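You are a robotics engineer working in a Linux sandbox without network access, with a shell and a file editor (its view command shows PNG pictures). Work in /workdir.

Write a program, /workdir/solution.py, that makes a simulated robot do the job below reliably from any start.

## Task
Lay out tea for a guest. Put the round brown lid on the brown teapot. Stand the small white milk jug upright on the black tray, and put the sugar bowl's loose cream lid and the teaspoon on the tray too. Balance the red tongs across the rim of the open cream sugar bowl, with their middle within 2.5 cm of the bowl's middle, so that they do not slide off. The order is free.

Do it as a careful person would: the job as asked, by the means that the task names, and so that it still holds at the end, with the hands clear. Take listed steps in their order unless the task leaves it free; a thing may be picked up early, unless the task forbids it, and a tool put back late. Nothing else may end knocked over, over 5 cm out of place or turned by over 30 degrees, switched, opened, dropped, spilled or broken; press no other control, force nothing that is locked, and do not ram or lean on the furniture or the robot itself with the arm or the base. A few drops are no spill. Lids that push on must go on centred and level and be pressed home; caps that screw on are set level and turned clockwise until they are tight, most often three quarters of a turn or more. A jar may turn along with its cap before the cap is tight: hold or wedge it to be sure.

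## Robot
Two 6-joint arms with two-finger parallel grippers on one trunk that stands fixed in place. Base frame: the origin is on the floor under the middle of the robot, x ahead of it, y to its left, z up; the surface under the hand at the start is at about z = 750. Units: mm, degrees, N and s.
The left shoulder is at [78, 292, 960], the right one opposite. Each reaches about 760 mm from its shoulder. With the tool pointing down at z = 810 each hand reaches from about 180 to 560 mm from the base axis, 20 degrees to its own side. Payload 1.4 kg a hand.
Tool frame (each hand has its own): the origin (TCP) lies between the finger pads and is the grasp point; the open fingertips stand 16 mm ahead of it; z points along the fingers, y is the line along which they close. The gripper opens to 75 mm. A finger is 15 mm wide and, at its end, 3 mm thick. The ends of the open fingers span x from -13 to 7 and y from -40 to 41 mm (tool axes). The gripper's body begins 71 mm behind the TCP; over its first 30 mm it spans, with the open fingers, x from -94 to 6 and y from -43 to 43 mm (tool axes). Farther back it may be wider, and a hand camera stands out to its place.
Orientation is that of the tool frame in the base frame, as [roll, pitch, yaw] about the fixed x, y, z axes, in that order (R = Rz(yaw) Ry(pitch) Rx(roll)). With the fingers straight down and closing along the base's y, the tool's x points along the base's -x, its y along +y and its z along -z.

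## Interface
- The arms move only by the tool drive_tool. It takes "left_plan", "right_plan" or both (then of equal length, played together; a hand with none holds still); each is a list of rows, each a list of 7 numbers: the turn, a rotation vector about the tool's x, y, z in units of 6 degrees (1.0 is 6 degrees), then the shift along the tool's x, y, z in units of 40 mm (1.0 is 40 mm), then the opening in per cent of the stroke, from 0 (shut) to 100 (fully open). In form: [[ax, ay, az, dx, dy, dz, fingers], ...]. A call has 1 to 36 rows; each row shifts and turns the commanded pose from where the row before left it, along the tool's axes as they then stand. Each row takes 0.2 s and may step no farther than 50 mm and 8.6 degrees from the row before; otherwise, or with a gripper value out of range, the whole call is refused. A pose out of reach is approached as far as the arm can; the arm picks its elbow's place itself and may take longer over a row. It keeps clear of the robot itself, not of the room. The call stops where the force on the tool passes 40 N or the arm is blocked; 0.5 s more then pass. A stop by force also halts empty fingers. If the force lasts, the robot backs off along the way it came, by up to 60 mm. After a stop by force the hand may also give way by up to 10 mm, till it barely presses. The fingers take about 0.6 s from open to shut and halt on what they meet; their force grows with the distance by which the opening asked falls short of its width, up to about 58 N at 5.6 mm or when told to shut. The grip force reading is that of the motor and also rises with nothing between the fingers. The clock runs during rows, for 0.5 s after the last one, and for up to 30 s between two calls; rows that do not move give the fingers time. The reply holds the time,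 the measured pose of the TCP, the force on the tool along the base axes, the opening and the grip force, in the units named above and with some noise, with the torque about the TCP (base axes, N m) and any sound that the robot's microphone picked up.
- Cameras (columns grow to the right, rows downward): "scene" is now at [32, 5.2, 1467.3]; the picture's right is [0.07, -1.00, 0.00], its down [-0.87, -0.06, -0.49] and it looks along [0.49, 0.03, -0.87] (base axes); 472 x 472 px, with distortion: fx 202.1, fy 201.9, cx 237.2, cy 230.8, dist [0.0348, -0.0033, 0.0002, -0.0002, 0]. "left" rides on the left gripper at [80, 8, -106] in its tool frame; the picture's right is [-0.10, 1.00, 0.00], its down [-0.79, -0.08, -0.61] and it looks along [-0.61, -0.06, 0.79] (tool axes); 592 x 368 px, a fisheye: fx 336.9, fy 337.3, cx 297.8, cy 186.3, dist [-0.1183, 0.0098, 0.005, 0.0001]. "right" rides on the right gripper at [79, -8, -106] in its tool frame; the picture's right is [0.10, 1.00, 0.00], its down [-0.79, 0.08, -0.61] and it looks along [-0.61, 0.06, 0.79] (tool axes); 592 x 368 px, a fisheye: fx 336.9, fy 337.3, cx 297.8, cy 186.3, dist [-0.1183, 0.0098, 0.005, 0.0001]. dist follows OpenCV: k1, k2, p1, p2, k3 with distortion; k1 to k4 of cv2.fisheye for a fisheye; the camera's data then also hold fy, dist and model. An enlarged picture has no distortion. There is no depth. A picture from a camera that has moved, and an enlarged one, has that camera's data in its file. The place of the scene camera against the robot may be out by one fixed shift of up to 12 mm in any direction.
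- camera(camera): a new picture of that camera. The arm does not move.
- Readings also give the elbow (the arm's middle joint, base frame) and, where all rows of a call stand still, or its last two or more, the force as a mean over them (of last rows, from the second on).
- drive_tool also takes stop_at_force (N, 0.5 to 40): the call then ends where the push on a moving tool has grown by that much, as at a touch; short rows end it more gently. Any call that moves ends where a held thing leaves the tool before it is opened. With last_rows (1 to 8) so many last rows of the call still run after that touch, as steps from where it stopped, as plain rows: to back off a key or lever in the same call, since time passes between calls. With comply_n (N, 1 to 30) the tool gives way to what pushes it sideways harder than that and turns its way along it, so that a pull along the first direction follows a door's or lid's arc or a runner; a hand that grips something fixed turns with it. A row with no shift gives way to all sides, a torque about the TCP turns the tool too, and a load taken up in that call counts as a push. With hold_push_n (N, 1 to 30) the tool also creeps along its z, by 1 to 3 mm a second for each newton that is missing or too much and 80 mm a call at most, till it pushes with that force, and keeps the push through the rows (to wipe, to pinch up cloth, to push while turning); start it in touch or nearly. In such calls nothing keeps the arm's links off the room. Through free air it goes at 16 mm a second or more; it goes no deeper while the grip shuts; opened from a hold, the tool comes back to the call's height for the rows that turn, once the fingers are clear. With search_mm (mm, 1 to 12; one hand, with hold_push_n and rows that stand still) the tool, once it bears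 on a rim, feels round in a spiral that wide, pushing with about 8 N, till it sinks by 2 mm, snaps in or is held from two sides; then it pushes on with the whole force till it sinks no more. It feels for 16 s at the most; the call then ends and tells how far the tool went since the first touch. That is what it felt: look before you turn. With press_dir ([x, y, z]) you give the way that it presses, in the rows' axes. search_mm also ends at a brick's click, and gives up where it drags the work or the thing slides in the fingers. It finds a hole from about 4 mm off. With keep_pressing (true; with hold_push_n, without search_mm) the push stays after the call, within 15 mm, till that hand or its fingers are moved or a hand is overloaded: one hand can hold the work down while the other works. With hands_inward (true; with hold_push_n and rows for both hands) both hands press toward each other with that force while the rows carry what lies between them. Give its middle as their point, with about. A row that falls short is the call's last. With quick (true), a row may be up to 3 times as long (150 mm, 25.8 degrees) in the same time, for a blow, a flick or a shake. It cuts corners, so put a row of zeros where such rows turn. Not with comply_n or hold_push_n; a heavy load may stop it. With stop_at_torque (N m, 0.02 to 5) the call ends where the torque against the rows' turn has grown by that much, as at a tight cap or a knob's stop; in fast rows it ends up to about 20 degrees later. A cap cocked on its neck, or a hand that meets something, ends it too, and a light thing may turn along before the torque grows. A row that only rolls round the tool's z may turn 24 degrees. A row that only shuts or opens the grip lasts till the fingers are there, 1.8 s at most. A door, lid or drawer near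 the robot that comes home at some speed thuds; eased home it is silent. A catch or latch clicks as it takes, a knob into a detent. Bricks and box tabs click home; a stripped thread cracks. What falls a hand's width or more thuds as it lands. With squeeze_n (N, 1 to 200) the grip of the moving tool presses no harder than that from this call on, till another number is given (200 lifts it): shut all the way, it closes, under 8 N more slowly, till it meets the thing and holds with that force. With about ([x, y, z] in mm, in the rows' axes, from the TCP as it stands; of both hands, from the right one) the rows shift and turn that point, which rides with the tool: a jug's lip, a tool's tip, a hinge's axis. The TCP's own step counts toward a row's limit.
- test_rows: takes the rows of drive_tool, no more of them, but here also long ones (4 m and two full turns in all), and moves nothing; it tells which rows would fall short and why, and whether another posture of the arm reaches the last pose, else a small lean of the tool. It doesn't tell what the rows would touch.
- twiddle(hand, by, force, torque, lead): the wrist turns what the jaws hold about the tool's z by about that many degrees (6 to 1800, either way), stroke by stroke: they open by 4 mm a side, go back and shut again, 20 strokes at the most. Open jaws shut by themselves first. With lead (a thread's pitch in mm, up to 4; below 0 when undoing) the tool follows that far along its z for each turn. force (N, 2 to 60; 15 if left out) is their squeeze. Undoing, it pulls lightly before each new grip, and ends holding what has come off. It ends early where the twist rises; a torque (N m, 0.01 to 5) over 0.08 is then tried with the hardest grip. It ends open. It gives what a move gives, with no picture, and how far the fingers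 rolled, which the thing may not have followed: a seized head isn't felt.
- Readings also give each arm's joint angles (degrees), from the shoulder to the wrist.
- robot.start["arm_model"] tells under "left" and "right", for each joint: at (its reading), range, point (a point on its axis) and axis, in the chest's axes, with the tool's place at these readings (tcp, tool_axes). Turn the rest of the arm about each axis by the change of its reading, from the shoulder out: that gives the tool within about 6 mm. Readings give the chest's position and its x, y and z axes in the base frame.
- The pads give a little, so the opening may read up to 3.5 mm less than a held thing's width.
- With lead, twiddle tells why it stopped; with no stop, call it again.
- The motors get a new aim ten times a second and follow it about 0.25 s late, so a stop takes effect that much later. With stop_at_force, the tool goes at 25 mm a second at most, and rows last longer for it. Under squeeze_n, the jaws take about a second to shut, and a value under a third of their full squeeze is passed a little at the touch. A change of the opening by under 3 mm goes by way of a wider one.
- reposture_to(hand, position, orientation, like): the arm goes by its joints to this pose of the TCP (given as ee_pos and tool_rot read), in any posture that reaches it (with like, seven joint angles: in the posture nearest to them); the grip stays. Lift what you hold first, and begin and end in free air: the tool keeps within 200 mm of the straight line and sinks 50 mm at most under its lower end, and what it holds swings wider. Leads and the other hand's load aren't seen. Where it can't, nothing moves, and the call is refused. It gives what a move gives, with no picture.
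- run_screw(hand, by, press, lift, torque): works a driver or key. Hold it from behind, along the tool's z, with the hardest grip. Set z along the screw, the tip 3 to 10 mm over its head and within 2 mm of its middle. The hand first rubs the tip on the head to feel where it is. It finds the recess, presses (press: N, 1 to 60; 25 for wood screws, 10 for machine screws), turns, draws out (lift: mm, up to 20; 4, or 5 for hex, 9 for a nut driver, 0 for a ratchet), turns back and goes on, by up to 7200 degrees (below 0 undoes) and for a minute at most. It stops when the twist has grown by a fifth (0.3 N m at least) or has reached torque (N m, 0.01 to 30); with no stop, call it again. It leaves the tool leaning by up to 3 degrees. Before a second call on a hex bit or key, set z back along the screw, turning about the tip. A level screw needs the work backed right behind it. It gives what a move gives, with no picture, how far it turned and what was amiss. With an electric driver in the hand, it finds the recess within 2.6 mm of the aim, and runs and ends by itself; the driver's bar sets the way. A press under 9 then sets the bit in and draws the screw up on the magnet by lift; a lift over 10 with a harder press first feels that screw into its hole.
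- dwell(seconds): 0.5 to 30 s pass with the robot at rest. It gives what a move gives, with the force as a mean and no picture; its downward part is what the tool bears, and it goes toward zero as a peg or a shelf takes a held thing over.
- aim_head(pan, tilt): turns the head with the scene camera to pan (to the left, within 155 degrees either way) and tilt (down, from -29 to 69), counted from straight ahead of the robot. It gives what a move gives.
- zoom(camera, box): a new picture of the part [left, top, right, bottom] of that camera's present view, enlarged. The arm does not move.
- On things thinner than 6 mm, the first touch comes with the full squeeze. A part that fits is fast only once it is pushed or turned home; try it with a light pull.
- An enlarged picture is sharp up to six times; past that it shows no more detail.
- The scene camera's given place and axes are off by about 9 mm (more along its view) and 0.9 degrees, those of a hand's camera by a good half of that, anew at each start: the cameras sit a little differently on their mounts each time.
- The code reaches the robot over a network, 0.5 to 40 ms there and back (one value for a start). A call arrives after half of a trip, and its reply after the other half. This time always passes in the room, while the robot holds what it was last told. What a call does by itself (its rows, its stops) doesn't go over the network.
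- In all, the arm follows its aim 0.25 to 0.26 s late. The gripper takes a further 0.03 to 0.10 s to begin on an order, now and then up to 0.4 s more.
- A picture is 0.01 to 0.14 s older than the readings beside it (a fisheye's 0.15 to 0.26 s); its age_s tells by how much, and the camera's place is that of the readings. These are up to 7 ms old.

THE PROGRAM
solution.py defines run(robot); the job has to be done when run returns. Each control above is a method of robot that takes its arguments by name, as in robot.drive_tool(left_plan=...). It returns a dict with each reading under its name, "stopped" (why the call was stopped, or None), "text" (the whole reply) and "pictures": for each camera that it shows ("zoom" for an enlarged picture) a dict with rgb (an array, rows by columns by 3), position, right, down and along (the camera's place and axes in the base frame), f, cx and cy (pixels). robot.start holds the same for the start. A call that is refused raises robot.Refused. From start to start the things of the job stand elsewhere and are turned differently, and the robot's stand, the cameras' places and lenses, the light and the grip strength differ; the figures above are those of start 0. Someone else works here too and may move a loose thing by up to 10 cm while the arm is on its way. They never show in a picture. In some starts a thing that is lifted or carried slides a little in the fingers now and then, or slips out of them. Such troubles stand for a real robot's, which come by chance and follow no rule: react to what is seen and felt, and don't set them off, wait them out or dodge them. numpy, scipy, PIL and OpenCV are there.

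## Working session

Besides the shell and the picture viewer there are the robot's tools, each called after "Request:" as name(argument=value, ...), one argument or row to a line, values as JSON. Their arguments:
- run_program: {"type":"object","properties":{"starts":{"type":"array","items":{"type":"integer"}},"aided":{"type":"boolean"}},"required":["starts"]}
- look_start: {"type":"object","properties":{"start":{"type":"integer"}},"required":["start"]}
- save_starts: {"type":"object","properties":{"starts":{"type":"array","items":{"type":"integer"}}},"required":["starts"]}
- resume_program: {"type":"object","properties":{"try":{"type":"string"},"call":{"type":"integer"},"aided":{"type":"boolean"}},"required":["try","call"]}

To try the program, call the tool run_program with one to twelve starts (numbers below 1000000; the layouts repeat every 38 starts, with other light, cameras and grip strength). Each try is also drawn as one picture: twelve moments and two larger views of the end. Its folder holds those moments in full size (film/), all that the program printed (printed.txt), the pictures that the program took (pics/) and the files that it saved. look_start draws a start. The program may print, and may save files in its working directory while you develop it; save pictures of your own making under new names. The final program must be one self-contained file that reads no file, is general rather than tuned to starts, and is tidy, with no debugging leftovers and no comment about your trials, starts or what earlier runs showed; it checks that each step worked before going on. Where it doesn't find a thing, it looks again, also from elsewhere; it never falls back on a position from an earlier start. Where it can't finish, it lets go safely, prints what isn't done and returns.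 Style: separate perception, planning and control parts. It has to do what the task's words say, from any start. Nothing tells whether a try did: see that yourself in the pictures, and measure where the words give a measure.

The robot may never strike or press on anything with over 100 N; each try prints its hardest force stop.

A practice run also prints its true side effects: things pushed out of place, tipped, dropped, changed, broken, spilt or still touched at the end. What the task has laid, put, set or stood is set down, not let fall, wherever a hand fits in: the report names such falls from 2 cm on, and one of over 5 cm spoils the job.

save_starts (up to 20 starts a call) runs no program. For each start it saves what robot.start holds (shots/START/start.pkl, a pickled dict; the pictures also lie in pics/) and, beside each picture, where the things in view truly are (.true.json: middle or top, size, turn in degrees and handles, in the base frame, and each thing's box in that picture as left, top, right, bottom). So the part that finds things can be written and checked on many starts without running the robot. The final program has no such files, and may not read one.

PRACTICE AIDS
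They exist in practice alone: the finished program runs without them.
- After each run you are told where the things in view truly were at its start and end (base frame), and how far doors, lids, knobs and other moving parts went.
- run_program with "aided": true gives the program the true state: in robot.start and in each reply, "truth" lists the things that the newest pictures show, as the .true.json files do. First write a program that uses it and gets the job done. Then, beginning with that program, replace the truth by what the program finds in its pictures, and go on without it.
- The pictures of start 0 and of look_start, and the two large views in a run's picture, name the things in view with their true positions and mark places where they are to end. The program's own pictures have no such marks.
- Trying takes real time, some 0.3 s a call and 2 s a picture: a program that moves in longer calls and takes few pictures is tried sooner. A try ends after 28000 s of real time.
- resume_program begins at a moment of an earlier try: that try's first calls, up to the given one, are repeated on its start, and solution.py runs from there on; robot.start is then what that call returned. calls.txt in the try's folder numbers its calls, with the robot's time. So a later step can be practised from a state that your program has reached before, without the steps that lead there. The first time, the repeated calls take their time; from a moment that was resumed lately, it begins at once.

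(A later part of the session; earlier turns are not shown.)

```bash
cd /workdir && cat parts/g_plan.py
```

```text
# ======================================================================================
# Planning
# ======================================================================================

def post(radius, top):
    return (0, 0, 0, 0, radius, top)


# Each thing as upright solids: the ends (x, y) of a stroke, its radius and its top, in the thing's frame.
SHAPES = {
    TEAPOT: [post(59, 68), post(53, 81), post(47, 89), post(37, 94), (55, 0, 98, 0, 8, 89), (-55, 0, -101, 0, 11, 95)],
    POT_LID: [post(36.5, 12), post(26, 19), post(10, 40)],
    BOWL_LID: [post(39.5, 12), post(26, 16), post(10, 36)],
    JUG: [post(37.5, 55), post(33, 72), post(31, 100), (36, 0, 71, 0, 7, 89), (-28, 0, -33, 0, 7, 100)],
    BOWL: [post(44.5, 50), post(40, 65)],
    TONGS: [(-86, 0, 77, 22, 8, 30), (-86, 0, 77, -22, 8, 30)],
    SPOON: [(-66, 0, 25, 0, 5, 13), (38, 0, 56, 0, 14, 14)],
    TRAY: [(-158, y, 158, y, 3, 22) for y in (-109, 109)] + [(x, -109, x, 109, 3, 22) for x in (-158, 158)],
}
ROBOT_BASE = np.array([(65, -460, 65, 460, 100, 905)], float)
# All the room in which a loose thing might stand.
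ANYWHERE = np.array([(400, 0, 400, 0, 900, DESK + 85)])
PAD = vec(0, 0, 10)
HOVER = 45.0
JOINT_RANGE = np.array([(-110, 110), (-88, 118), (14, 175), (-88, 88), (-88, 88), (-118, 118)], float)


@dataclass(frozen=True)
class Grip:
    """How to take a thing: the point between the pads, the opening to come with, and the width when held."""
    point: tuple
    gap: float
    held: tuple
    best_pitch: float
    across: bool = False
    skews: tuple = (0,)
    slides: tuple = (0,)


GRIPS = {
    POT_LID: Grip((0, 0, 33), 50, (12, 22), 32),
    BOWL_LID: Grip((0, 0, 30), 50, (12, 22), 25),
    JUG: Grip((0, 0, 78), 75, (52, 68), 25),
    SPOON: Grip((-4, 0, 8), 36, (1, 11), 10, True, (-20, -10, 0, 10, 20), (-30, -15, 0, 8)),
    TONGS: Grip((-12, 0, 14), 58, (8, 42), 10, True, (-8, 0, 8), (-12, 0, 12)),
}


def solids_of(name, pose, parts=slice(None)):
    shape = np.array(SHAPES[name], float)[parts]
    ends = [pose.apply(np.c_[shape[:, i:i + 2], 0 * shape[:, 0]])[:, :2] for i in (0, 2)]
    return np.c_[ends[0], ends[1], shape[:, 4], shape[:, 5] + pose.p[2]]


def obstacles(things, *left_out):
    return np.concatenate([ROBOT_BASE] + [solids_of(name, pose) for name, pose in things.items() if name not in left_out])


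def beside_and_above(points, solids):
    """Level distance and height of points (..., n, 3) from each solid, as two (..., n, solids) arrays."""
    points, solids = points.astype(np.float32)[..., None], solids.astype(np.float32)
    x, y = points[..., 0, :] - solids[:, 0], points[..., 1, :] - solids[:, 1]
    dx, dy = solids[:, 2] - solids[:, 0], solids[:, 3] - solids[:, 1]
    share = np.clip((x * dx + y * dy) / (dx * dx + dy * dy + 1e-6), 0, 1)
    return np.sqrt((x - share * dx) ** 2 + (y - share * dy) ** 2) - solids[:, 4], points[..., 2, :] - solids[:, 5]


def clearance(points, solids):
    return np.maximum(*beside_and_above(points, solids)).min((-1, -2))


def block(xs, ys, zs):
    return np.stack(np.meshgrid(xs, ys, zs), -1).reshape(-1, 3).astype(float)


def block4(*axes):
    return [a.ravel().astype(float) for a in np.meshgrid(*axes)]


def hand_points(gap):
    """Points on the fingers, the gripper's body and its camera, in tool axes."""
    fingers = np.r_[finger_points(gap, -1)[::2], finger_points(gap, 1)[::2]]
    return np.r_[fingers, block(np.linspace(-94, 6, 5), np.linspace(-45, 45, 5), [-70]),
                 block([-94, -44, 6], [-45, 45], [-100]), block([-76, -12], [-32, 32], [-135, -170]),
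                 block([70, 88, 106], [-22, 0, 22], [-92, -128]), block([25, 48], [-15, 15], [-104])]


def underside(name):
    """Points round the lower outline of a thing, in its own frame."""
    points = []
    for x0, y0, x1, y1, radius, _ in SHAPES[name]:
        stroke = line((x0, y0, 0), (x1, y1, 0), 1 + int(np.hypot(x1 - x0, y1 - y0) / 18))
        points.append((stroke[:, None] + radius * ROUND[::6 if len(stroke) == 1 else 18]).reshape(-1, 3))
    return np.concatenate(points)


def placed(points, p, R):
    return np.einsum('...ij,nj->...ni', R, points) + p[..., None, :]


def strain(hand, p, R, reserve=5.0):
    """A cost that grows as poses near the limits of the arm, and is infinite within `reserve` mm or degrees of them."""
    joints, spare = joints_for(hand, p, R)
    margin = np.minimum(joints - JOINT_RANGE[:, 0], JOINT_RANGE[:, 1] - joints).min(-1)
    cost = 3 * ramp(spare, 22, 4) + 3 * ramp(margin, 18, 6) + (joints[..., 4] / 45) ** 2 + (joints[..., 5] / 90) ** 2
    return np.where(np.minimum(spare, margin) > reserve, cost, np.inf)


def crowding(gaps):
    return np.where(gaps > 3, 12 * ramp(gaps, 24, 3) ** 2, np.inf)


def reach_costs(hand, p, R):
    """The strain of coming straight down to each pose."""
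    return np.maximum(strain(hand, p, R), strain(hand, p + HOVER * UP, R))


def support_of(name, z):
    """The thing that bears another whose foot is at height z; None for the desk or the tray."""
    return {POT_LID: TEAPOT, TONGS: BOWL}.get(name) if z > DESK + 30 else None


def hand_costs(name, p, R, support, things, load=np.zeros((0, 3))):
    """The cost of the open hand's nearness to the desk and the things, with the points of its load."""
    body = hand_points(GRIPS[name].gap)
    upper = placed(body[body[:, 2] < -15], p, R)
    costs = crowding(clearance(placed(np.r_[body, load], p, R), obstacles(things, name, support)))
    costs += crowding(upper[:, body[body[:, 2] < -15, 2] < -30, 2].min(-1) - DESK)
    return costs + crowding(clearance(upper, solids_of(support, things[support]))) if support in things else costs


def grasps(name, things):
    """All ways to take a thing as (cost, hand, tool pose), cheapest first."""
    grip, pose, found = GRIPS[name], things[name], []
    own_yaw, support = bearing(pose.R[:, 0]), support_of(name, pose.p[2])
    for hand in HANDS:
        if grip.across:
            skew, pitch, along, flip = block4(grip.skews, np.arange(-30, 61, 5), grip.slides, (0, 180))
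            yaw, costs = own_yaw + flip + skew, (skew / 12) ** 2 + (along / 20) ** 2
        else:
            swing, pitch, along, costs = block4(np.arange(-90, 91, 10), np.arange(10, 66, 5), [0], [0])
            yaw = bearing(pose.p - SHOULDERS[hand]) + swing
        R = pointing(yaw, pitch)
        p = pose.apply(grip.point + along[:, None] * [1, 0, 0]) - R @ PAD
        costs = costs + ((pitch - grip.best_pitch) / 20) ** 2 + reach_costs(hand, p, R)
        if name == JUG:
            costs[np.abs(np.sin(np.radians(yaw - own_yaw))) > 0.8] = np.inf
        p, R, costs = (a[np.isfinite(costs)] for a in (p, R, costs))
        costs += hand_costs(name, p, R, support, things)
        if name == JUG:
            costs += crowding(clearance(placed(hand_points(grip.held[1]), p, R), solids_of(JUG, pose, slice(3, 5))) + 2) / 2
        found += [(costs[i], hand, Pose(p[i], R[i])) for i in np.flatnonzero(np.isfinite(costs))]
    return sorted(found, key=lambda item: item[0])


def gripped(name, tool, pose):
    """Where a thing sits in the tool's axes once the fingers have centred it and turned a long one along them."""
    if GRIPS[name].across:
        pad, spin = tool.apply(PAD), yawed(wrap(2 * (bearing(tool.R[:, 1]) - 90 - bearing(pose.R[:, 0]))) / 2)
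        pose = Pose(pad + spin @ (pose.p - pad), spin @ pose.R)
    held = tool.inverse() @ pose
    return held.shifted(vec(0, -held.apply(GRIPS[name].point)[1], 0))


def moved_along(grasp, name, old, new):
    """The same grasp for a thing that is at `new` instead of `old`."""
    point, spin = GRIPS[name].point, yawed(bearing(new.R[:, 0]) - bearing(old.R[:, 0]))
    return Pose(new.apply(point) + spin @ (grasp.p - old.apply(point)), spin @ grasp.R)


@dataclass
class Seats:
    """Places where a point of a thing may be set down, and what each costs."""
    places: np.ndarray
    costs: np.ndarray
    point: np.ndarray = field(default_factory=lambda: np.zeros(3))


GOALS = {POT_LID: TEAPOT, BOWL_LID: TRAY, SPOON: TRAY, JUG: TRAY, TONGS: BOWL}
TRAY_PLACES = {JUG: vec(25, -90, 0), BOWL_LID: vec(-30, 110, 0), SPOON: vec(0, 15, 0)}
HANDY_PLACE = vec(420, 0, DESK)


def final_seats(name, things):
    goal = things[GOALS[name]]
    if name == POT_LID:
        return Seats(lid_on(goal).p[None], np.zeros(1))
    if name == TONGS:
        return Seats(goal.p[None] + TONGS_SEAT * UP, np.zeros(1), TONGS_MIDDLE)
    places = goal.apply(block(np.arange(-120, 121, 20), np.arange(-72, 73, 18), [TRAY_FLOOR - DESK]))
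    return Seats(places, (span(places - goal.p - TRAY_PLACES[name]) / 90) ** 2)


def handy_seats(bare):
    """Places on the bare desk, best where both hands reach with ease."""
    return Seats(bare, (span(bare - HANDY_PLACE) / 70) ** 2)


def placings(name, hand, held, seats, things):
    """Ways to set down a thing that sits at `held` in the tool's axes, as (cost, its pose), cheapest first."""
    places, upright = seats.places, held.R.T
    swings = np.arange(-90, 91, 10.0 if len(places) == 1 else 22.5)
    yaws = bearing(places - SHOULDERS[hand])[:, None] + swings - bearing(upright[:, 1]) + 90
    R = Rotation.from_euler('z', yaws.reshape(-1, 1), degrees=True).as_matrix() @ upright
    p = np.repeat(places, len(swings), 0) - R @ held.apply(seats.point)
    costs = np.repeat(seats.costs, len(swings)) + reach_costs(hand, p, R)
    order = np.argsort(costs)[:min(250, np.isfinite(costs).sum())]
    p, R, costs = p[order], R[order], costs[order]
    costs += hand_costs(name, p, R, support_of(name, places[0, 2]), things, held.apply(underside(name)))
    return [(costs[i], Pose(p[i], R[i]) @ held) for i in np.argsort(costs) if np.isfinite(costs[i])]


def sweep(hand, start, goal, bulge, count):
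    """Poses from start to goal round the shoulder, bulging outward by so many mm; the wrist stays unwound."""
    ends = []
    for pose in (start, goal):
        arm, yaw = pose.p - SHOULDERS[hand], bearing(pose.R[:, 1]) - 90
        ends.append(np.r_[bearing(arm), span(arm), pose.p[2], wrap(yaw - bearing(arm))])
    share = np.linspace(0, 1, count)
    angle, radius, z, yaw = (ends[0] + share[:, None] * (ends[1] - ends[0])).T
    p = level(SHOULDERS[hand]) + (radius + bulge * np.sin(np.pi * share))[:, None] * heading(angle) + z[:, None] * UP
    first, last = (yawed(-end[0] - end[3]) @ pose.R for end, pose in zip(ends, (start, goal)))
    tilts = Rotation.from_rotvec(share[:, None] * rotvec_of(last @ first.T), degrees=True).as_matrix() @ first
    return p, Rotation.from_euler('z', (angle + yaw)[:, None], degrees=True).as_matrix() @ tilts


def route(hand, start, goal, body, solids, margin):
    """The lowest way between two poses that keeps `margin` above everything: (cost, poses), or None."""
    best = None
    for bulge in (0, -50, 50, -110, -180):
        p, R = sweep(hand, start, goal, bulge, 25)
        beside, above = beside_and_above(placed(body, p, R), solids)
        leeway = np.minimum(span(p - start.p), span(p - goal.p))[:, None, None] / 2 + 4
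        lift = np.where(beside < np.minimum(margin, leeway), margin - above, 0).max((1, 2)).clip(0)
        run = np.r_[0, np.cumsum(span(np.diff(p, axis=0)) + 2)]
        lift = (lift - np.maximum(np.abs(run - run[:, None]) - 15, 0)).max(1)
        p = p + lift[:, None] * UP
        cost = (run[-1] + np.trapezoid(lift, run) / 15) / 250
        if np.isfinite(strain(hand, p[1:], R[1:], 1.0)).all() and (best is None or cost < best[0]):
            best = cost, [Pose(*pose) for pose in zip(p, R)] + [goal]
    return best


@dataclass
class Move:
    """Take a thing with one hand at `grasp` and set it down on one of the seats."""
    cost: float
    name: str
    hand: str
    grasp: Pose
    seats: Seats
    goal: Pose
    final: bool = True


LIFT = 28.0


def plan_carry(name, hand, start, held, seats, things):
    """The cheapest way to bring a held thing over a seat: (cost, the thing's pose there, tool poses), or None."""
    body = np.r_[hand_points(GRIPS[name].held[1]), held.apply(underside(name))]
    for cost, goal in placings(name, hand, held, seats, things)[:4]:
        if way := route(hand, start, (goal @ held.inverse()).shifted(LIFT * UP), body, obstacles(things, name), 20):
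            return cost + way[0], goal, way[1]
    return None


def plan_move(name, seats, things, failed):
    """The cheapest move of a thing to one of the seats, or None; grasps like those of failed moves cost more."""
    def with_failures(cost, hand, grasp):
        return cost + 3 * sum(move.name == name and np.linalg.norm(rotvec_of(move.grasp.R.T @ grasp.R)) < 12
                              for move in failed), hand, grasp

    best, tried = None, set()
    for cost, hand, grasp in sorted((with_failures(*item) for item in grasps(name, things)), key=lambda item: item[0]):
        held = gripped(name, grasp, things[name])
        kind = (hand, round(grasp.R[2, 2], 2)) + (() if name in KNOBS else (round(held.R[1, 0] * 2), held.R[0, 0] > 0))
        if best and cost + 1.5 > best.cost:
            break
        if kind not in tried and (carry := plan_carry(name, hand, grasp.shifted(LIFT * UP), held, seats, things)):
            if not best or cost + carry[0] < best.cost:
                best = Move(cost + carry[0], name, hand, grasp, seats, carry[1])
        tried.add(kind)
    return best


def choose_move(todo, things, bare, failed):
    """The first easy move, or else the easiest; a thing that can't well go straight to its goal is first put handy."""
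    moves = []
    for name in todo:
        if move := plan_move(name, final_seats(name, things), things, failed):
            moves.append(move)
            if move.cost < 9:
                return move
    for name in todo:
        if move := len(bare) and plan_move(name, handy_seats(bare), things, failed):
            if then := plan_move(name, final_seats(name, things), {**things, name: move.goal}, failed):
                moves.append(replace(move, cost=max(move.cost, then.cost) + 3, final=False))
    return min(moves, key=lambda move: move.cost, default=None)


def is_done(name, things):
    """Whether a thing is where the job wants it."""
    if name not in things or GOALS[name] not in things:
        return False
    pose, goal = things[name], things[GOALS[name]]
    if GOALS[name] == TRAY:
        return on_tray(goal, pose.apply(underside(name) * (0.8 if name == SPOON else 0.6)))
    middle = pose.apply(TONGS_MIDDLE) if name == TONGS else pose.p
    return bool(support_of(name, pose.p[2])) and span(middle - goal.p) < 16


def first_look_pose(name, hand, grasp, things):
    """A pose over a grasp from which to check the thing; a little farther back where there is room, to see more."""
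    over = grasp.shifted((HOVER + 10 * (name == JUG)) * UP)
    back = over.shifted(-30 * ramp(grasp.R[2, 0], -0.3, -0.6) * unit(level(grasp.R[:, 2])))
    room = clearance(back.apply(hand_points(GRIPS[name].gap)), obstacles(things)) > 22
    return back if room and np.isfinite(strain(hand, back.p, back.R)) else over


def look_pose(hand, mount, style, things):
    """The pose of a style (pitch, swing, height) from which a hand's camera has most rims in clear view."""
    pitch, swing, z = style
    rims = np.array([rim_centre(name, pose) for name, pose in things.items()])
    best = None
    for angle in np.arange(-45, 56, 5.0) * (1 if hand == 'right' else -1):
        for radius in range(300, 561, 20):
            pose = Pose(level(SHOULDERS[hand]) + radius * heading(angle) + z * UP, pointing(angle + swing, pitch))
            seen = (pose @ mount).local(rims)
            distance = np.linalg.norm(seen, axis=1)
            u, v = np.degrees(np.arctan2(seen[:, :2].T, seen[:, 2]))
            clear = np.maximum(ramp(v, 2, -6), ramp(np.abs(u), 14, 6) * ramp(v, 20, 12))
            score = (clear * ramp(v, -32, -22) * ramp(np.abs(u), 52, 40) * ramp(distance, 600, 300)).sum()
            score -= 0.2 * strain(hand, pose.p, pose.R)
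            if best is None or score > best[0]:
                best = score, pose
    return best[1]
```

```bash
cd /workdir && cat parts/h_control.py; cat dev/f.sh dev/rec.py dev/hv.py build.sh
```

```text
# ======================================================================================
# Control
# ======================================================================================

class Setback(Exception):
    """A step did not go as planned; the desk is to be looked at afresh."""


class Motors:
    """Turns paths into drive rows and keeps track of what each hand was last told. Poses are as the motors read them."""

    def __init__(self, robot):
        self.robot = robot
        self.state = robot.start
        self.aim = {hand: self.reading(hand) for hand in HANDS}
        self.opening = dict.fromkeys(HANDS, FULL_GAP)

    def reading(self, hand):
        R = Rotation.from_euler('xyz', self.state[hand + '_tool_rot'], degrees=True).as_matrix()
        return Pose(vec(*self.state[hand + '_ee_pos']), R)

    def gap(self, hand):
        return self.state[hand + '_finger_gap']

    def row(self, change, opening):
        return [*(rotvec_of(change.R) / 6).tolist(), *(change.p / 40).tolist(), 100 * min(opening / FULL_GAP, 1.0)]

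    def rows(self, hand, path, step):
        rows, now = [], self.aim[hand]
        for goal in path:
            count = int(np.ceil(max(np.linalg.norm(goal.p - now.p) / step,
                                    np.linalg.norm(rotvec_of(now.R.T @ goal.R)) / min(7.5, step / 3), 1e-6)))
            for left in range(count, 0, -1):
                after = now.toward(goal, 1 / left)
                rows.append(self.row(now.inverse() @ after, self.opening[hand]))
                now = after
        return rows

    def drive(self, paths, step=40.0, **options):
        """Move hands through poses, at most `step` mm a row. True if nothing cut the move short."""
        plans = {hand: self.rows(hand, path, step) for hand, path in paths.items()}
        length = max(map(len, plans.values()))
        for hand, rows in plans.items():
            rows += [self.row(STILL, self.opening[hand])] * (length - len(rows))
        for first in range(0, length, 36):
            self.state = self.robot.drive_tool(**{hand + '_plan': rows[first:first + 36]
                                                  for hand, rows in plans.items()}, **options)
            if self.state['stopped'] or 'short by' in self.state['text']:
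                dbg('      stop:', self.state['stopped'] or self.state['text'][self.state['text'].index('short by') - 100:][:250])
                self.aim.update({hand: self.reading(hand) for hand in paths})
                return False
        self.aim.update({hand: path[-1] for hand, path in paths.items()})
        return True

    def shut(self, hand, force):
        self.opening[hand] = 0.0
        self.drive({hand: [self.aim[hand]]}, squeeze_n=force)

    def open(self, hand, gap):
        """Open the fingers gently, so that a springy thing doesn't jump."""
        gaps = np.r_[np.linspace(self.gap(hand) + 4, gap, 5), gap]
        self.opening[hand] = gap
        self.state = self.robot.drive_tool(**{hand + '_plan': [self.row(STILL, float(g)) for g in gaps]})

    def wait(self):
        self.state = self.robot.dwell(seconds=0.5)


STILL = Pose(np.zeros(3), np.eye(3))
PARKED = {'left': Pose(vec(220, 480, 1000), pointing(45, 0)), 'right': Pose(vec(220, -480, 1000), pointing(-45, 0))}


class Arm:
    """One arm, moved in true coordinates. While it holds a thing, `load` is its name and `held` its pose in tool axes."""

    def __init__(self, motors, hand):
        self.motors, self.hand = motors, hand
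        self.model = ArmModel(hand)
        self.load = self.held = None

    def where(self):
        return self.model.true(self.motors.reading(self.hand))

    def drive(self, path, step, **options):
        whole = self.motors.drive({self.hand: path}, step, **options)
        self.check_load()
        return whole

    def check_load(self):
        if self.load:
            name, (least, most) = self.load, GRIPS[self.load].held
            if not least < self.motors.gap(self.hand) < most:
                self.load = None
                raise Setback('the %s is not in the hand (%.0f mm between the fingers)' % (name, self.motors.gap(self.hand)))

    def follow(self, path, step):
        """Move through poses, allowing for as much sag as the arm has now."""
        sag = max(self.motors.aim[self.hand].p[2] - self.motors.reading(self.hand).p[2], 0) * bool(self.load)
        if not self.drive([self.model.reading_for(pose).shifted(sag * UP) for pose in path], step):
            raise Setback('the %s arm was stopped' % self.hand)

    def swing(self, reading):
        """Go round the shoulder to a pose, high above the things."""
        p, R = sweep(self.hand, self.motors.aim[self.hand], reading, 0, 7)
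        self.drive([Pose(*pose) for pose in zip(p[1:], R[1:])], 40)

    def travel(self, goal, things):
        """Move the empty hand to a place over a pose; where its reach allows, higher than anything may stand."""
        for solids in (np.r_[obstacles(things), ANYWHERE], obstacles(things)):
            if way := route(self.hand, self.where(), goal, hand_points(FULL_GAP), solids, 35):
                return self.follow(way[1][:-1:2], 45)
        raise Setback('there is no way for the %s hand' % self.hand)

    def withdraw(self, things):
        try:
            self.travel(self.model.true(PARKED[self.hand]), things)
        except Setback:
            self.rise(max(960 - self.where().p[2], 0))
            self.swing(PARKED[self.hand])

    def nudge(self, want, down, gain=0.7):
        """One small step down that also steers towards a reading. Returns how far the hand sank."""
        now, aim = self.motors.reading(self.hand), self.motors.aim[self.hand]
        dbg('    nudge', want.p - now.p, now.p - aim.p, down, self.motors.state[self.hand + '_wrist_force'])
        twist = turn(0.7 * gain * rotvec_of(want.R @ now.R.T))
        step = Pose(aim.p + gain * level(want.p - now.p) - down * UP, twist @ aim.R)
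        if span(aim.p - now.p) > 25 or not self.drive([step], 15):
            raise Setback('the %s hand met something' % self.hand)
        return now.p[2] - self.motors.reading(self.hand).p[2]

    def approach(self, goal, tolerance, step):
        """Get over a pose and to its height in small steps, making up for the joints' give as it shows.

        The joints are soft, so a touch shows as the hand falling behind its command.
        """
        want, behind = self.model.reading_for(goal), -6.0
        for _ in range(30):
            miss = self.motors.reading(self.hand).p - want.p
            if behind > 11 or (span(miss) < tolerance and -3 < miss[2] < 1.5 * tolerance):
                break
            down = np.clip(0.8 * miss[2], -step, step * (span(miss) < 2 * tolerance + 1))
            sunk = self.nudge(want, down)
            behind = 0.0 if sunk > down / 2 > 1 else behind + down - sunk
        if np.linalg.norm(self.motors.reading(self.hand).p - want.p) > 2 * tolerance + 5:
            raise Setback('the %s hand could not get there' % self.hand)

    def creep(self, goal, step=4.0):
        """Lower the hand, steering it over a pose, till it bears lightly on something. Returns its height over the pose.

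        Friction too holds the hand back for a moment, so it has to fall further behind where no touch is expected.
        """
        want, behind = self.model.reading_for(goal), -6.0
        for _ in range(40):
            above = self.motors.reading(self.hand).p[2] - want.p[2]
            if behind > (4 if above < 5 else 9) or above < -14:
                break
            sunk = self.nudge(want, step, 0.7 * (behind < 4))
            behind = 0.0 if sunk > step / 2 else behind + step - sunk
        return self.where().p[2] - goal.p[2]

    def relax(self):
        """Stop pressing, without moving."""
        now, aim = self.motors.reading(self.hand), self.motors.aim[self.hand]
        self.drive([Pose(vec(*aim.p[:2], max(aim.p[2], now.p[2])), aim.R)], 15)

    def rise(self, by):
        """Go straight up: steered at first, while the joints' friction turns round and things are still near."""
        goal = self.where().shifted(by * UP)
        with suppress(Setback):
            self.approach(self.where().shifted(min(by, 24) * UP), 4, 7)
        self.drive([self.motors.aim[self.hand].shifted(max(goal.p[2] - self.where().p[2], 0) * UP)], 15)

    def grasp(self, name, pose):
        self.held = gripped(name, self.where(), pose)
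        self.motors.shut(self.hand, 30)
        dbg('gap', self.motors.gap(self.hand))
        self.load = name
        self.check_load()

    def let_go(self):
        self.relax()
        gap, self.load = GRIPS[self.load].gap, None
        self.motors.open(self.hand, gap)


# Middles and half widths of the enlarged pictures that cover the desk.
TILES = [(310, y, 215) for y in (-390, -90, 210, 510)] + [(640, y, 225) for y in (-300, 0, 280, 540)]
DESK_AREA = (130, 900), (-560, 720)


class Cameras:
    """Takes pictures and turns them into views from where the cameras truly are."""

    def __init__(self, robot, motors):
        self.robot, self.motors = robot, motors
        self.head = np.zeros(6)
        self.mounts = {hand: motors.reading(hand).inverse() @ View(robot.start['pictures'][hand]).pose for hand in HANDS}

    def desk(self):
        """A plan view of the whole desk from the head."""
        whole = View(self.robot.camera(camera='scene')['pictures']['scene'])
        views, size = [whole], vec(*whole.rgb.shape[1::-1])
        for x, y, half in TILES:
            half *= whole.focal[0] / np.linalg.norm(vec(x, y, DESK) - whole.pose.p)
            middle = np.clip(whole.project(vec(x, y, DESK)), half + 1, size - half - 1)
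            box = np.r_[middle - half, middle + half].tolist()
            views.append(View(self.robot.zoom(camera='scene', box=box)['pictures']['zoom']))
            match_exposure(views[-1], whole)
        camera = corrected(whole.pose, self.head)
        return plan_view([view.seen_from(camera) for view in views], camera.p, *DESK_AREA)

    def raw_look(self, hand):
        self.motors.wait()
        return Look(hand, self.motors.reading(hand), View(self.robot.camera(camera=hand)['pictures'][hand]))

    def look(self, arm):
        look = self.raw_look(arm.hand)
        hide_gripper(look.view, arm.model.mount, self.motors.gap(arm.hand))
        return look.view.seen_from(arm.model.camera(look.reading))
#!/bin/bash
# f.sh run from to [pattern to drop]
awk -v a=$2 -v b=$3 '$1+0>=a && $1+0<=b' /workdir/runs/$1/dbg.txt | grep -v -E "${4:- miss |creep|survey|mount|calib|   tongs 0|   spoon [01]}" | cut -c1-${W:-170}


import pickle, time, traceback
class Rec:
    def __init__(s, robot):
        s._r = robot; s.start = robot.start; s.Refused = robot.Refused; s.log = [('start', s._clean(robot.start))]; s.f = open('dbg.txt', 'w'); s.t = 0; s.last = {}; s.potyaw = 0
    def _clean(s, r):
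        d = {k: v for k, v in r.items() if k != 'pictures'}; d['pictures'] = {k: dict(v) for k, v in r.get('pictures', {}).items()}; return d
    def tr(s, d):
        T = {t['name']: t for t in d.get('truth') or [] if 'centre' in t and 'yaw' in t}
        for n, t in T.items():
            if n not in SHAPES: continue
            now = np.r_[t['centre'], t.get('tilt') or 0]
            if n in s.last and np.abs(now - s.last[n]).max() > (0.5 if n == 'teapot lid' else 1.5):
                extra = now[:3] - vec(*s.last['teapot'][:2], 0) - 2.8 * heading(s.potyaw) if n == 'teapot lid' and 'teapot' in s.last and now[2] > 830 else ''
                print('%d        TRUE' % len(s.log), n, now, t['yaw'], extra, file=s.f, flush=True)
            if n not in s.last or np.abs(now - s.last[n]).max() > (0.5 if n == 'teapot lid' else 1.5): s.last[n] = now
            if n == 'teapot': s.potyaw = t['yaw']
    def __getattr__(s, name):
        def call(**kw):
            r = getattr(s._r, name)(**kw); d = s._clean(r); d['args'] = kw; s.tr(d); s.log.append((name, d)); s.t = r.get('time_s', s.t); return r
        return call
REC = None
def dbg(*a):
    np.set_printoptions(precision=2, suppress=True, linewidth=200)
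    print('%d %.1f' % (len(REC.log) - 1, REC.t), *[round(float(x), 2) if isinstance(x, (float, np.floating)) else x for x in a], file=REC.f, flush=True)
_run = run
def run(robot):
    global REC
    REC = Rec(robot)
    try: _run(REC)
    except Exception:
        dbg(traceback.format_exc()); print('CRASH', traceback.format_exc()[-300:])
    finally:
        pickle.dump(REC.log, open('log.pkl', 'wb'))
from lib import *
ims=[]
for spec in sys.argv[1:]:
    run,idx=spec.split(':'); want=list(map(int,idx.split(',')))
    for o in views(run,'hand'):
        if o['i'] not in want: continue
        v=o['view']; im=u8((v.rgb/255)**.7*255+~v.valid[...,None]*vec(0,0,30))
        for n,p in o['things'].items():
            if n in RIMS: draw(im,outline(v,RIMS[n][0],p)[0][::3],r=10)
            elif n==TONGS: draw(im,v.project(p.apply(STENCILS[n].groups[0][2]))[::2],r=10)
            elif n==SPOON: draw(im,v.project(p.apply(np.r_[SPOON_HANDLE,SPOON_BOWL]))[::2],r=10)
        cv2.putText(im,run[4:]+' '+str(o['i']),(80,20),0,.6,(0,255,255)); ims.append(im[:330,50:540])
save('a',ims,3)
#!/bin/bash
# usage: build.sh [experiment file]
cd /workdir
cat parts/[a-y]_*.py $1 dev/rec.py > solution.py
python3 -m py_compile solution.py
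```

```bash
cd /workdir && sed -i 's/ miss |creep/nudge| miss |creep/' dev/f.sh && for s in 19 28; do echo == $s; W=150 dev/f.sh 018_start$s 0 999 | grep -n -i -E "MOVE|check lid|lid above|SETBACK|TRUE teapot lid|stop" | cut -d: -f2- ; done
```

```text
== 19
40 34.4 MOVE teapot lid left 1.93 True 30.0 [545.54 185.63 791.66] [589.27 438.67 834.  ]
59        TRUE teapot lid [532. 198. 770.   0.] -72.0 
61        TRUE teapot lid [529. 199. 771.   1.] -72.0 
62        TRUE teapot lid [524. 200. 772.   2.] -72.0 
63        TRUE teapot lid [529. 199. 781.   1.] -72.0 
64        TRUE teapot lid [533. 198. 786.   1.] -72.0 
65        TRUE teapot lid [536. 197. 798.   1.] -72.0 
66        TRUE teapot lid [532. 198. 795.   0.] -72.0 
67        TRUE teapot lid [531. 199. 795.   0.] -72.0 
68        TRUE teapot lid [532. 199. 795.   0.] -72.0 
70        TRUE teapot lid [561. 450. 897.   0.] -45.0 [ -0.8   -3.21 897.  ]
73        TRUE teapot lid [562. 453. 891.   0.] -45.0 [  0.2   -0.21 891.  ]
74        TRUE teapot lid [561. 453. 880.   1.] -45.0 [ -0.8   -0.21 880.  ]
75        TRUE teapot lid [563. 454. 877.   1.] -45.0 [  1.2    0.79 877.  ]
76        TRUE teapot lid [562. 454. 874.   1.] -45.0 [  0.2    0.79 874.  ]
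77        TRUE teapot lid [562. 454. 873.   1.] -45.0 [  0.2    0.79 873.  ]
79        TRUE teapot lid [562. 454. 868.   1.] -45.0 [  0.2    0.79 868.  ]
80        TRUE teapot lid [560. 453. 865.   0.] -45.0 [ -1.8   -0.21 865.  ]
81        TRUE teapot lid [559. 453. 861.   1.] -45.0 [ -2.8   -0.21 861.  ]
82        TRUE teapot lid [561. 454. 861.   0.] -45.0 [ -0.8    0.79 861.  ]
83        TRUE teapot lid [562. 454. 860.   0.] -45.0 [  0.2    0.79 860.  ]
84        TRUE teapot lid [561. 454. 857.   0.] -45.0 [ -0.8    0.79 857.  ]
85        TRUE teapot lid [562. 454. 854.   1.] -45.0 [  0.2    0.79 854.  ]
86        TRUE teapot lid [562. 454. 854.   0.] -45.0 [  0.2    0.79 854.  ]
87        TRUE teapot lid [563. 454. 854.   0.] -45.0 [  1.2    0.79 854.  ]
87 84.6   lid above -7.34
88        TRUE teapot lid [561. 454. 854.   0.] -45.0 [ -0.8    0.79 854.  ]
89        TRUE teapot lid [563. 454. 854.   0.] -45.0 [  1.2    0.79 854.  ]
96 91.8   check lid 0.76 0.47 0.79 [-1.92 -2.64  4.65]
110 98.4 MOVE teapot lid left 0.23 True 30.0 [584.97 438.33 875.68] [589.81 439.6  834.02]
119 114.1   check lid 0.73 0.86 0.72 [-4.76 -2.72  5.63]
124        TRUE teapot lid [564. 453. 854.   0.] -45.0 [  2.2   -0.21 854.  ]
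125        TRUE teapot lid [562. 453. 854.   0.] -45.0 [  0.2   -0.21 854.  ]
126        TRUE teapot lid [560. 452. 859.   1.] -45.0 [ -1.8   -1.21 859.  ]
127        TRUE teapot lid [562. 453. 864.   0.] -45.0 [  0.2   -0.21 864.  ]
128        TRUE teapot lid [562. 453. 867.   1.] -45.0 [  0.2   -0.21 867.  ]
129        TRUE teapot lid [564. 453. 873.   0.] -45.0 [  2.2   -0.21 873.  ]
130        TRUE teapot lid [564. 454. 878.   0.] -45.0 [  2.2    0.79 878.  ]
131        TRUE teapot lid [563. 453. 880.   0.] -45.0 [  1.2   -0.21 880.  ]
134        TRUE teapot lid [561. 452. 896.   1.] -45.0 [ -0.8   -1.21 896.  ]
137        TRUE teapot lid [563. 453. 893.   0.] -45.0 [  1.2   -0.21 893.  ]
138        TRUE teapot lid [561. 453. 884.   1.] -45.0 [ -0.8   -0.21 884.  ]
139        TRUE teapot lid [562. 453. 877.   0.] -45.0 [  0.2   -0.21 877.  ]
140        TRUE teapot lid [562. 453. 877.   1.] -45.0 [  0.2   -0.21 877.  ]
142        TRUE teapot lid [563. 452. 872.   0.] -45.0 [  1.2   -1.21 872.  ]
143        TRUE teapot lid [561. 452. 867.   1.] -45.0 [ -0.8   -1.21 867.  ]
144        TRUE teapot lid [562. 452. 866.   0.] -45.0 [  0.2   -1.21 866.  ]
145        TRUE teapot lid [562. 452. 863.   0.] -45.0 [  0.2   -1.21 863.  ]
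146        TRUE teapot lid [562. 452. 860.   0.] -45.0 [  0.2   -1.21 860.  ]
147        TRUE teapot lid [562. 452. 857.   0.] -45.0 [  0.2   -1.21 857.  ]
148        TRUE teapot lid [562. 452. 855.   0.] -45.0 [  0.2   -1.21 855.  ]
149        TRUE teapot lid [562. 452. 854.   0.] -45.0 [  0.2   -1.21 854.  ]
150 142.5   lid above -7.39
152        TRUE teapot lid [562. 451. 854.   0.] -46.0 [  0.2   -2.21 854.  ]
160 151.3   check lid 0.72 0.77 0.77 [-2.19 -5.15  3.55]
175 158.5 MOVE sugar bowl lid left 2.55 True 25.0 [566.49  81.26 789.06] [ 330.37 -149.24  755.  ]
236 218.7 MOVE teaspoon right 4.24 True 25.0 [241.21  72.3  767.06] [ 363.56 -230.44  755.  ]
300 280.1 MOVE milk jug right 2.8 True 20.0 [498.07 -24.09 837.4 ] [ 379.42 -311.47  755.  ]
359 335.6 MOVE tongs left 2.56 True 5.0 [419.25 396.46 773.96] [328.48 328.23 809.  ]
== 28
40 34.3 MOVE teapot lid left 1.97 True 30.0 [598.9  245.15 791.66] [580.88 439.82 834.  ]
59        TRUE teapot lid [601. 253. 770.   0.] 20.0 
61        TRUE teapot lid [598. 253. 770.   1.] 20.0 
62        TRUE teapot lid [596. 253. 771.   1.] 20.0 
63        TRUE teapot lid [595. 253. 774.   2.] 20.0 
64        TRUE teapot lid [600. 253. 783.   1.] 20.0 
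65        TRUE teapot lid [601. 253. 788.   1.] 20.0 
66        TRUE teapot lid [604. 253. 798.   0.] 20.0 
70        TRUE teapot lid [574. 439. 893.   0.] 40.0 [  1.2   -5.79 893.  ]
73        TRUE teapot lid [576. 444. 887.   0.] 41.0 [  3.2   -0.79 887.  ]
74        TRUE teapot lid [575. 445. 879.   0.] 41.0 [  2.2    0.21 879.  ]
75        TRUE teapot lid [575. 446. 875.   0.] 41.0 [  2.2    1.21 875.  ]
78        TRUE teapot lid [573. 446. 868.   0.] 41.0 [  0.2    1.21 868.  ]
79        TRUE teapot lid [573. 446. 867.   0.] 41.0 [  0.2    1.21 867.  ]
80        TRUE teapot lid [573. 446. 865.   0.] 41.0 [  0.2    1.21 865.  ]
81        TRUE teapot lid [572. 446. 861.   0.] 41.0 [ -0.8    1.21 861.  ]
82        TRUE teapot lid [573. 446. 859.   0.] 41.0 [  0.2    1.21 859.  ]
83        TRUE teapot lid [573. 446. 854.   1.] 41.0 [  0.2    1.21 854.  ]
84        TRUE teapot lid [574. 446. 854.   0.] 41.0 [  1.2    1.21 854.  ]
85        TRUE teapot lid [574. 446. 854.   1.] 41.0 [  1.2    1.21 854.  ]
85 84.8   lid above -6.46
86        TRUE teapot lid [574. 446. 854.   0.] 41.0 [  1.2    1.21 854.  ]
95 93.0   check lid 0.73 0.75 0.71 [-0.64 -2.83  5.07]
110 100.5 MOVE teapot lid left 0.23 True 30.0 [570.94 433.9  877.18] [575.78 435.17 835.52]
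119 116.3   check lid 0.71 0.63 0.63 [ 4.75  0.94 -1.98]
129 120.8 MOVE sugar bowl lid left 8.01 True 45.0 [661.98  84.25 787.07] [ 368.6  -144.49  755.  ]
191 185.4 MOVE teaspoon right 3.5 True 10.0 [321.08  79.38 767.85] [ 420.66 -225.77  755.  ]
257 249.3 MOVE milk jug right 5.71 True 45.0 [601.86 -24.81 835.07] [ 419.62 -306.45  755.  ]
322 310.2 MOVE tongs left 2.26 True 10.0 [449.67 433.81 773.85] [415.51 166.8  809.  ]
350 343.0       stop: stopped in row 11 (left hand): the held thing left the tool; the commanded pose is now the measured one
350 343.0 SETBACK the tongs is not in the hand (0 mm between the fingers)
366 350.7 MOVE tongs left 1.75 True 10.0 [420.01 368.68 773.85] [415.51 166.76 809.  ]
```

```bash
cd /workdir && for s in 6 25; do echo == $s; W=150 dev/f.sh 018_start$s 0 999 | grep -n -i -E "MOVE|check lid|lid above|SETBACK|TRUE teapot lid|stop" | cut -d: -f2- ; done; grep survey runs/018_start19/dbg.txt | cut -c1-500
```

```text
== 6
50 51.8 MOVE teapot lid left 2.06 True 30.0 [547.43 123.67 791.66] [607.   381.03 834.  ]
70        TRUE teapot lid [548. 117. 770.   0.] 102.0 
72        TRUE teapot lid [547. 118. 770.   1.] 102.0 
73        TRUE teapot lid [541. 120. 771.   2.] 102.0 
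74        TRUE teapot lid [543. 119. 776.   2.] 102.0 
75        TRUE teapot lid [547. 117. 784.   1.] 102.0 
76        TRUE teapot lid [550. 116. 794.   1.] 102.0 
77        TRUE teapot lid [549. 117. 795.   1.] 102.0 
78        TRUE teapot lid [550. 116. 795.   1.] 102.0 
80        TRUE teapot lid [605. 369. 898.   1.] 129.0 [  2.2   -8.21 898.  ]
83        TRUE teapot lid [604. 377. 894.   1.] 130.0 [  1.2   -0.21 894.  ]
84        TRUE teapot lid [600. 377. 876.   2.] 130.0 [ -2.8   -0.21 876.  ]
85        TRUE teapot lid [602. 378. 874.   1.] 130.0 [ -0.8    0.79 874.  ]
88        TRUE teapot lid [604. 378. 872.   1.] 129.0 [  1.2    0.79 872.  ]
89        TRUE teapot lid [604. 378. 868.   1.] 129.0 [  1.2    0.79 868.  ]
90        TRUE teapot lid [604. 378. 866.   1.] 129.0 [  1.2    0.79 866.  ]
91        TRUE teapot lid [603. 378. 863.   1.] 129.0 [  0.2    0.79 863.  ]
92        TRUE teapot lid [603. 378. 861.   1.] 129.0 [  0.2    0.79 861.  ]
93        TRUE teapot lid [605. 379. 862.   1.] 129.0 [  2.2    1.79 862.  ]
94        TRUE teapot lid [603. 379. 856.   0.] 130.0 [  0.2    1.79 856.  ]
95        TRUE teapot lid [603. 379. 857.   0.] 130.0 [  0.2    1.79 857.  ]
96        TRUE teapot lid [603. 379. 854.   0.] 130.0 [  0.2    1.79 854.  ]
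98 105.9   lid above -7.01
107 113.5   check lid 0.69 0.69 0.71 [-3.53 -0.68  4.4 ]
122 121.4 MOVE teapot lid left 0.23 True 30.0 [603.27 381.79 874.59] [608.21 382.54 832.93]
131 136.8   check lid 0.69 0.66 0.78 [-3.12 -0.48  1.24]
141 141.3 MOVE sugar bowl lid left 5.61 True 45.0 [659.24  66.59 787.07] [ 321.21 -208.21  755.  ]
148 157.2 SETBACK the sugar bowl lid is not where it was
165 167.0 MOVE sugar bowl lid left 3.89 True 40.0 [642.16 113.37 787.66] [ 321.21 -208.21  755.  ]
196 202.2       stop: stopped in row 9 (left hand): the held thing left the tool; the commanded pose is now the measured one
196 202.2 SETBACK the sugar bowl lid is not in the hand (0 mm between the fingers)
213 211.9 MOVE sugar bowl lid left 2.66 True 30.0 [575.35  84.51 788.66] [ 320.99 -208.21  755.  ]
276 273.3 MOVE teaspoon right 7.48 True 25.0 [454.43  79.47 767.06] [ 347.43 -306.38  755.  ]
343 335.8 MOVE milk jug right 2.54 True 25.0 [540.23 -56.85 837.06] [ 370.34 -364.68  755.  ]
409 395.1 MOVE tongs left 2.64 True 5.0 [466.22 317.98 773.96] [317.68 121.72 809.  ]
== 25
40 34.5 MOVE teapot lid left 1.84 True 35.0 [555.51 213.76 791.19] [610.89 426.76 834.  ]
63        TRUE teapot lid [574. 212. 770.   0.] -132.0 
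64        TRUE teapot lid [568. 213. 771.   2.] -132.0 
65        TRUE teapot lid [568. 212. 775.   2.] -132.0 
66        TRUE teapot lid [572. 212. 783.   1.] -132.0 
67        TRUE teapot lid [574. 212. 789.   1.] -132.0 
68        TRUE teapot lid [575. 211. 791.   0.] -132.0 
69        TRUE teapot lid [576. 211. 796.   0.] -132.0 
70        TRUE teapot lid [577. 211. 797.   0.] -132.0 
72        TRUE teapot lid [541. 243. 770.   0.] -136.0 
72 71.8       stop: stopped in row 8 (left hand): the held thing left the tool; the commanded pose is now the measured one
72 71.8 SETBACK the teapot lid is not in the hand (0 mm between the fingers)
88 79.8 MOVE teapot lid left 1.93 True 35.0 [521.65 247.35 791.19] [610.84 426.96 834.  ]
93        TRUE teapot lid [541. 233. 770.   0.] -136.0 
94        TRUE teapot lid [542. 186. 770.   0.] -137.0 
95 94.5 SETBACK the teapot lid is not where it was
112 103.2 MOVE teapot lid left 2.05 True 35.0 [521.99 186.73 791.19] [610.88 426.72 834.  ]
132        TRUE teapot lid [542. 188. 770.   0.] -137.0 
134        TRUE teapot lid [538. 189. 771.   1.] -137.0 
135        TRUE teapot lid [536. 189. 773.   1.] -137.0 
136        TRUE teapot lid [537. 189. 779.   2.] -137.0 
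137        TRUE teapot lid [539. 188. 786.   1.] -137.0 
138        TRUE teapot lid [541. 187. 791.   1.] -137.0 
139        TRUE teapot lid [541. 187. 796.   0.] -137.0 
142        TRUE teapot lid [621. 421. 897.   1.] -131.0 [ -2.2   -4.15 897.  ]
145        TRUE teapot lid [623. 422. 887.   1.] -131.0 [ -0.2   -3.15 887.  ]
146        TRUE teapot lid [622. 425. 878.   1.] -131.0 [ -1.2   -0.15 878.  ]
147        TRUE teapot lid [621. 425. 871.   1.] -131.0 [ -2.2   -0.15 871.  ]
150        TRUE teapot lid [621. 426. 870.   1.] -131.0 [ -2.2    0.85 870.  ]
151        TRUE teapot lid [622. 426. 868.   1.] -131.0 [ -1.2    0.85 868.  ]
152        TRUE teapot lid [624. 428. 866.   0.] -130.0 [  0.8    2.85 866.  ]
153        TRUE teapot lid [625. 428. 867.   1.] -130.0 [  1.8    2.85 867.  ]
154        TRUE teapot lid [623. 428. 860.   0.] -130.0 [ -0.2    2.85 860.  ]
155        TRUE teapot lid [625. 427. 860.   1.] -130.0 [  1.8    1.85 860.  ]
156 150.3   lid above -1.5
157        TRUE teapot lid [621. 426. 859.   0.] -130.0 [ -2.2    0.85 859.  ]
158        TRUE teapot lid [620. 426. 867.   1.] -130.0 [ -3.2    0.85 867.  ]
159        TRUE teapot lid [621. 426. 870.   0.] -130.0 [ -2.2    0.85 870.  ]
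163        TRUE teapot lid [621. 426. 869.   0.] -130.0 [ -2.2    0.85 869.  ]
164        TRUE teapot lid [626. 427. 869.   1.] -130.0 [  2.8    1.85 869.  ]
165        TRUE teapot lid [624. 427. 867.   0.] -130.0 [  0.8    1.85 867.  ]
166        TRUE teapot lid [621. 425. 863.   0.] -130.0 [ -2.2   -0.15 863.  ]
167        TRUE teapot lid [621. 425. 865.   1.] -130.0 [ -2.2   -0.15 865.  ]
168        TRUE teapot lid [624. 425. 867.   0.] -130.0 [  0.8   -0.15 867.  ]
169        TRUE teapot lid [622. 425. 867.   0.] -130.0 [ -1.2   -0.15 867.  ]
170        TRUE teapot lid [623. 425. 867.   0.] -130.0 [ -0.2   -0.15 867.  ]
171        TRUE teapot lid [622. 425. 863.   0.] -130.0 [ -1.2   -0.15 863.  ]
172        TRUE teapot lid [623. 425. 863.   0.] -130.0 [ -0.2   -0.15 863.  ]
173        TRUE teapot lid [623. 425. 858.   0.] -130.0 [ -0.2   -0.15 858.  ]
174        TRUE teapot lid [622. 425. 855.   0.] -130.0 [ -1.2   -0.15 855.  ]
175        TRUE teapot lid [623. 425. 855.   0.] -130.0 [ -0.2   -0.15 855.  ]
176        TRUE teapot lid [624. 425. 855.   1.] -130.0 [  0.8   -0.15 855.  ]
176 164.6   lid above -6.31
178        TRUE teapot lid [624. 425. 854.   0.] -130.0 [  0.8   -0.15 854.  ]
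186 172.3   check lid 0.66 0.87 0.85 [-3.58 -3.07  4.34]
201 180.1 MOVE teapot lid left 0.28 True 35.0 [608.43 426.14 874.4 ] [613.71 428.38 833.21]
210 195.6   check lid 0.63 0.9 0.92 [-1.42 -0.44  0.13]
220 200.1 MOVE sugar bowl lid left 6.63 True 45.0 [634.74  38.97 787.07] [ 357.51 -191.25  755.  ]
283 264.7 MOVE teaspoon right 3.12 True 10.0 [387.06  68.39 767.85] [ 411.33 -271.37  755.  ]
349 326.4 MOVE milk jug right 2.74 True 25.0 [521.31 -60.21 837.06] [ 393.38 -351.33  755.  ]
410 381.9 MOVE tongs left 3.01 True 5.0 [418.64 288.19 773.96] [314.26 246.1  809.  ]
40 34.4 survey 8 40 {'tray': [363.6, -230.4, 750.0, 88.0], 'sugar bowl': [331.8, 324.5, 750.0, 0.0], 'milk jug': [501.4, -23.5, 750.0, -3.0], 'sugar bowl lid': [570.4, 79.6, 750.0, 0.0], 'teapot': [589.3, 438.7, 750.0, -96.0], 'teapot lid': [550.4, 184.5, 750.0, 0.0], 'tongs': [419.1, 385.3, 750.0, -91.9], 'teaspoon': [239.3, 80.2, 750.0, 110.0]}
110 98.4 survey 8 62 {'tray': [363.6, -230.4, 750.0, 88.0], 'sugar bowl': [331.8, 324.5, 750.0, 0.0], 'milk jug': [501.4, -23.4, 750.0, -3.0], 'sugar bowl lid': [570.3, 79.5, 750.0, 0.0], 'teapot': [589.8, 439.6, 750.0, -96.0], 'teapot lid': [589.8, 439.6, 834.0, 0.0], 'tongs': [419.1, 385.3, 750.0, -91.9], 'teaspoon': [239.3, 80.2, 750.0, 110.0]}
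175 158.5 survey 8 62 {'tray': [363.6, -230.4, 750.0, 88.0], 'sugar bowl': [331.8, 324.5, 750.0, 0.0], 'milk jug': [501.4, -23.4, 750.0, -3.0], 'sugar bowl lid': [570.4, 79.6, 750.0, 0.0], 'teapot': [589.6, 439.5, 750.5, -96.0], 'teapot lid': [589.6, 439.5, 834.5, 0.0], 'tongs': [419.1, 385.3, 750.0, -91.9], 'teaspoon': [239.3, 80.2, 750.0, 110.0]}
236 218.7 survey 8 63 {'tray': [363.6, -230.4, 750.0, 88.0], 'sugar bowl': [331.8, 324.4, 750.0, 0.0], 'milk jug': [501.4, -23.5, 750.0, -3.0], 'sugar bowl lid': [327.6, -147.4, 755.0, 0.0], 'teapot': [589.5, 439.4, 750.5, -96.0], 'teapot lid': [589.5, 439.4, 834.5, 0.0], 'tongs': [419.1, 385.3, 750.0, -91.9], 'teaspoon': [239.1, 80.2, 750.0, 110.0]}
300 280.1 survey 8 67 {'tray': [364.2, -230.9, 750.0, 88.0], 'sugar bowl': [331.8, 324.4, 750.0, 0.0], 'milk jug': [501.4, -23.4, 750.0, -3.0], 'sugar bowl lid': [327.6, -147.6, 755.0, 0.0], 'teapot': [589.5, 439.6, 750.5, -96.0], 'teapot lid': [589.5, 439.6, 834.5, 0.0], 'tongs': [419.1, 385.3, 750.0, -91.9], 'teaspoon': [366.6, -226.8, 755.0, 38.1]}
359 335.6 survey 8 77 {'tray': [364.0, -232.2, 750.0, 88.0], 'sugar bowl': [331.8, 324.5, 750.0, 0.0], 'milk jug': [389.3, -306.8, 755.0, -39.0], 'sugar bowl lid': [327.7, -147.5, 755.0, 0.0], 'teapot': [589.5, 439.5, 750.5, -96.0], 'teapot lid': [589.5, 439.5, 834.5, 0.0], 'tongs': [418.9, 385.3, 750.0, -91.9], 'teaspoon': [365.9, -227.2, 755.0, 38.8]}
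418 390.1 survey 8 82 {'tray': [364.0, -232.2, 750.0, 88.0], 'sugar bowl': [331.5, 324.3, 750.4, 0.0], 'milk jug': [389.2, -306.8, 755.0, -39.0], 'sugar bowl lid': [328.6, -148.4, 755.0, 0.0], 'teapot': [589.5, 439.4, 750.5, -96.0], 'teapot lid': [589.5, 439.4, 834.5, 0.0], 'tongs': [324.9, 326.5, 809.0, -174.4], 'teaspoon': [365.9, -227.2, 755.0, 38.8]}
```

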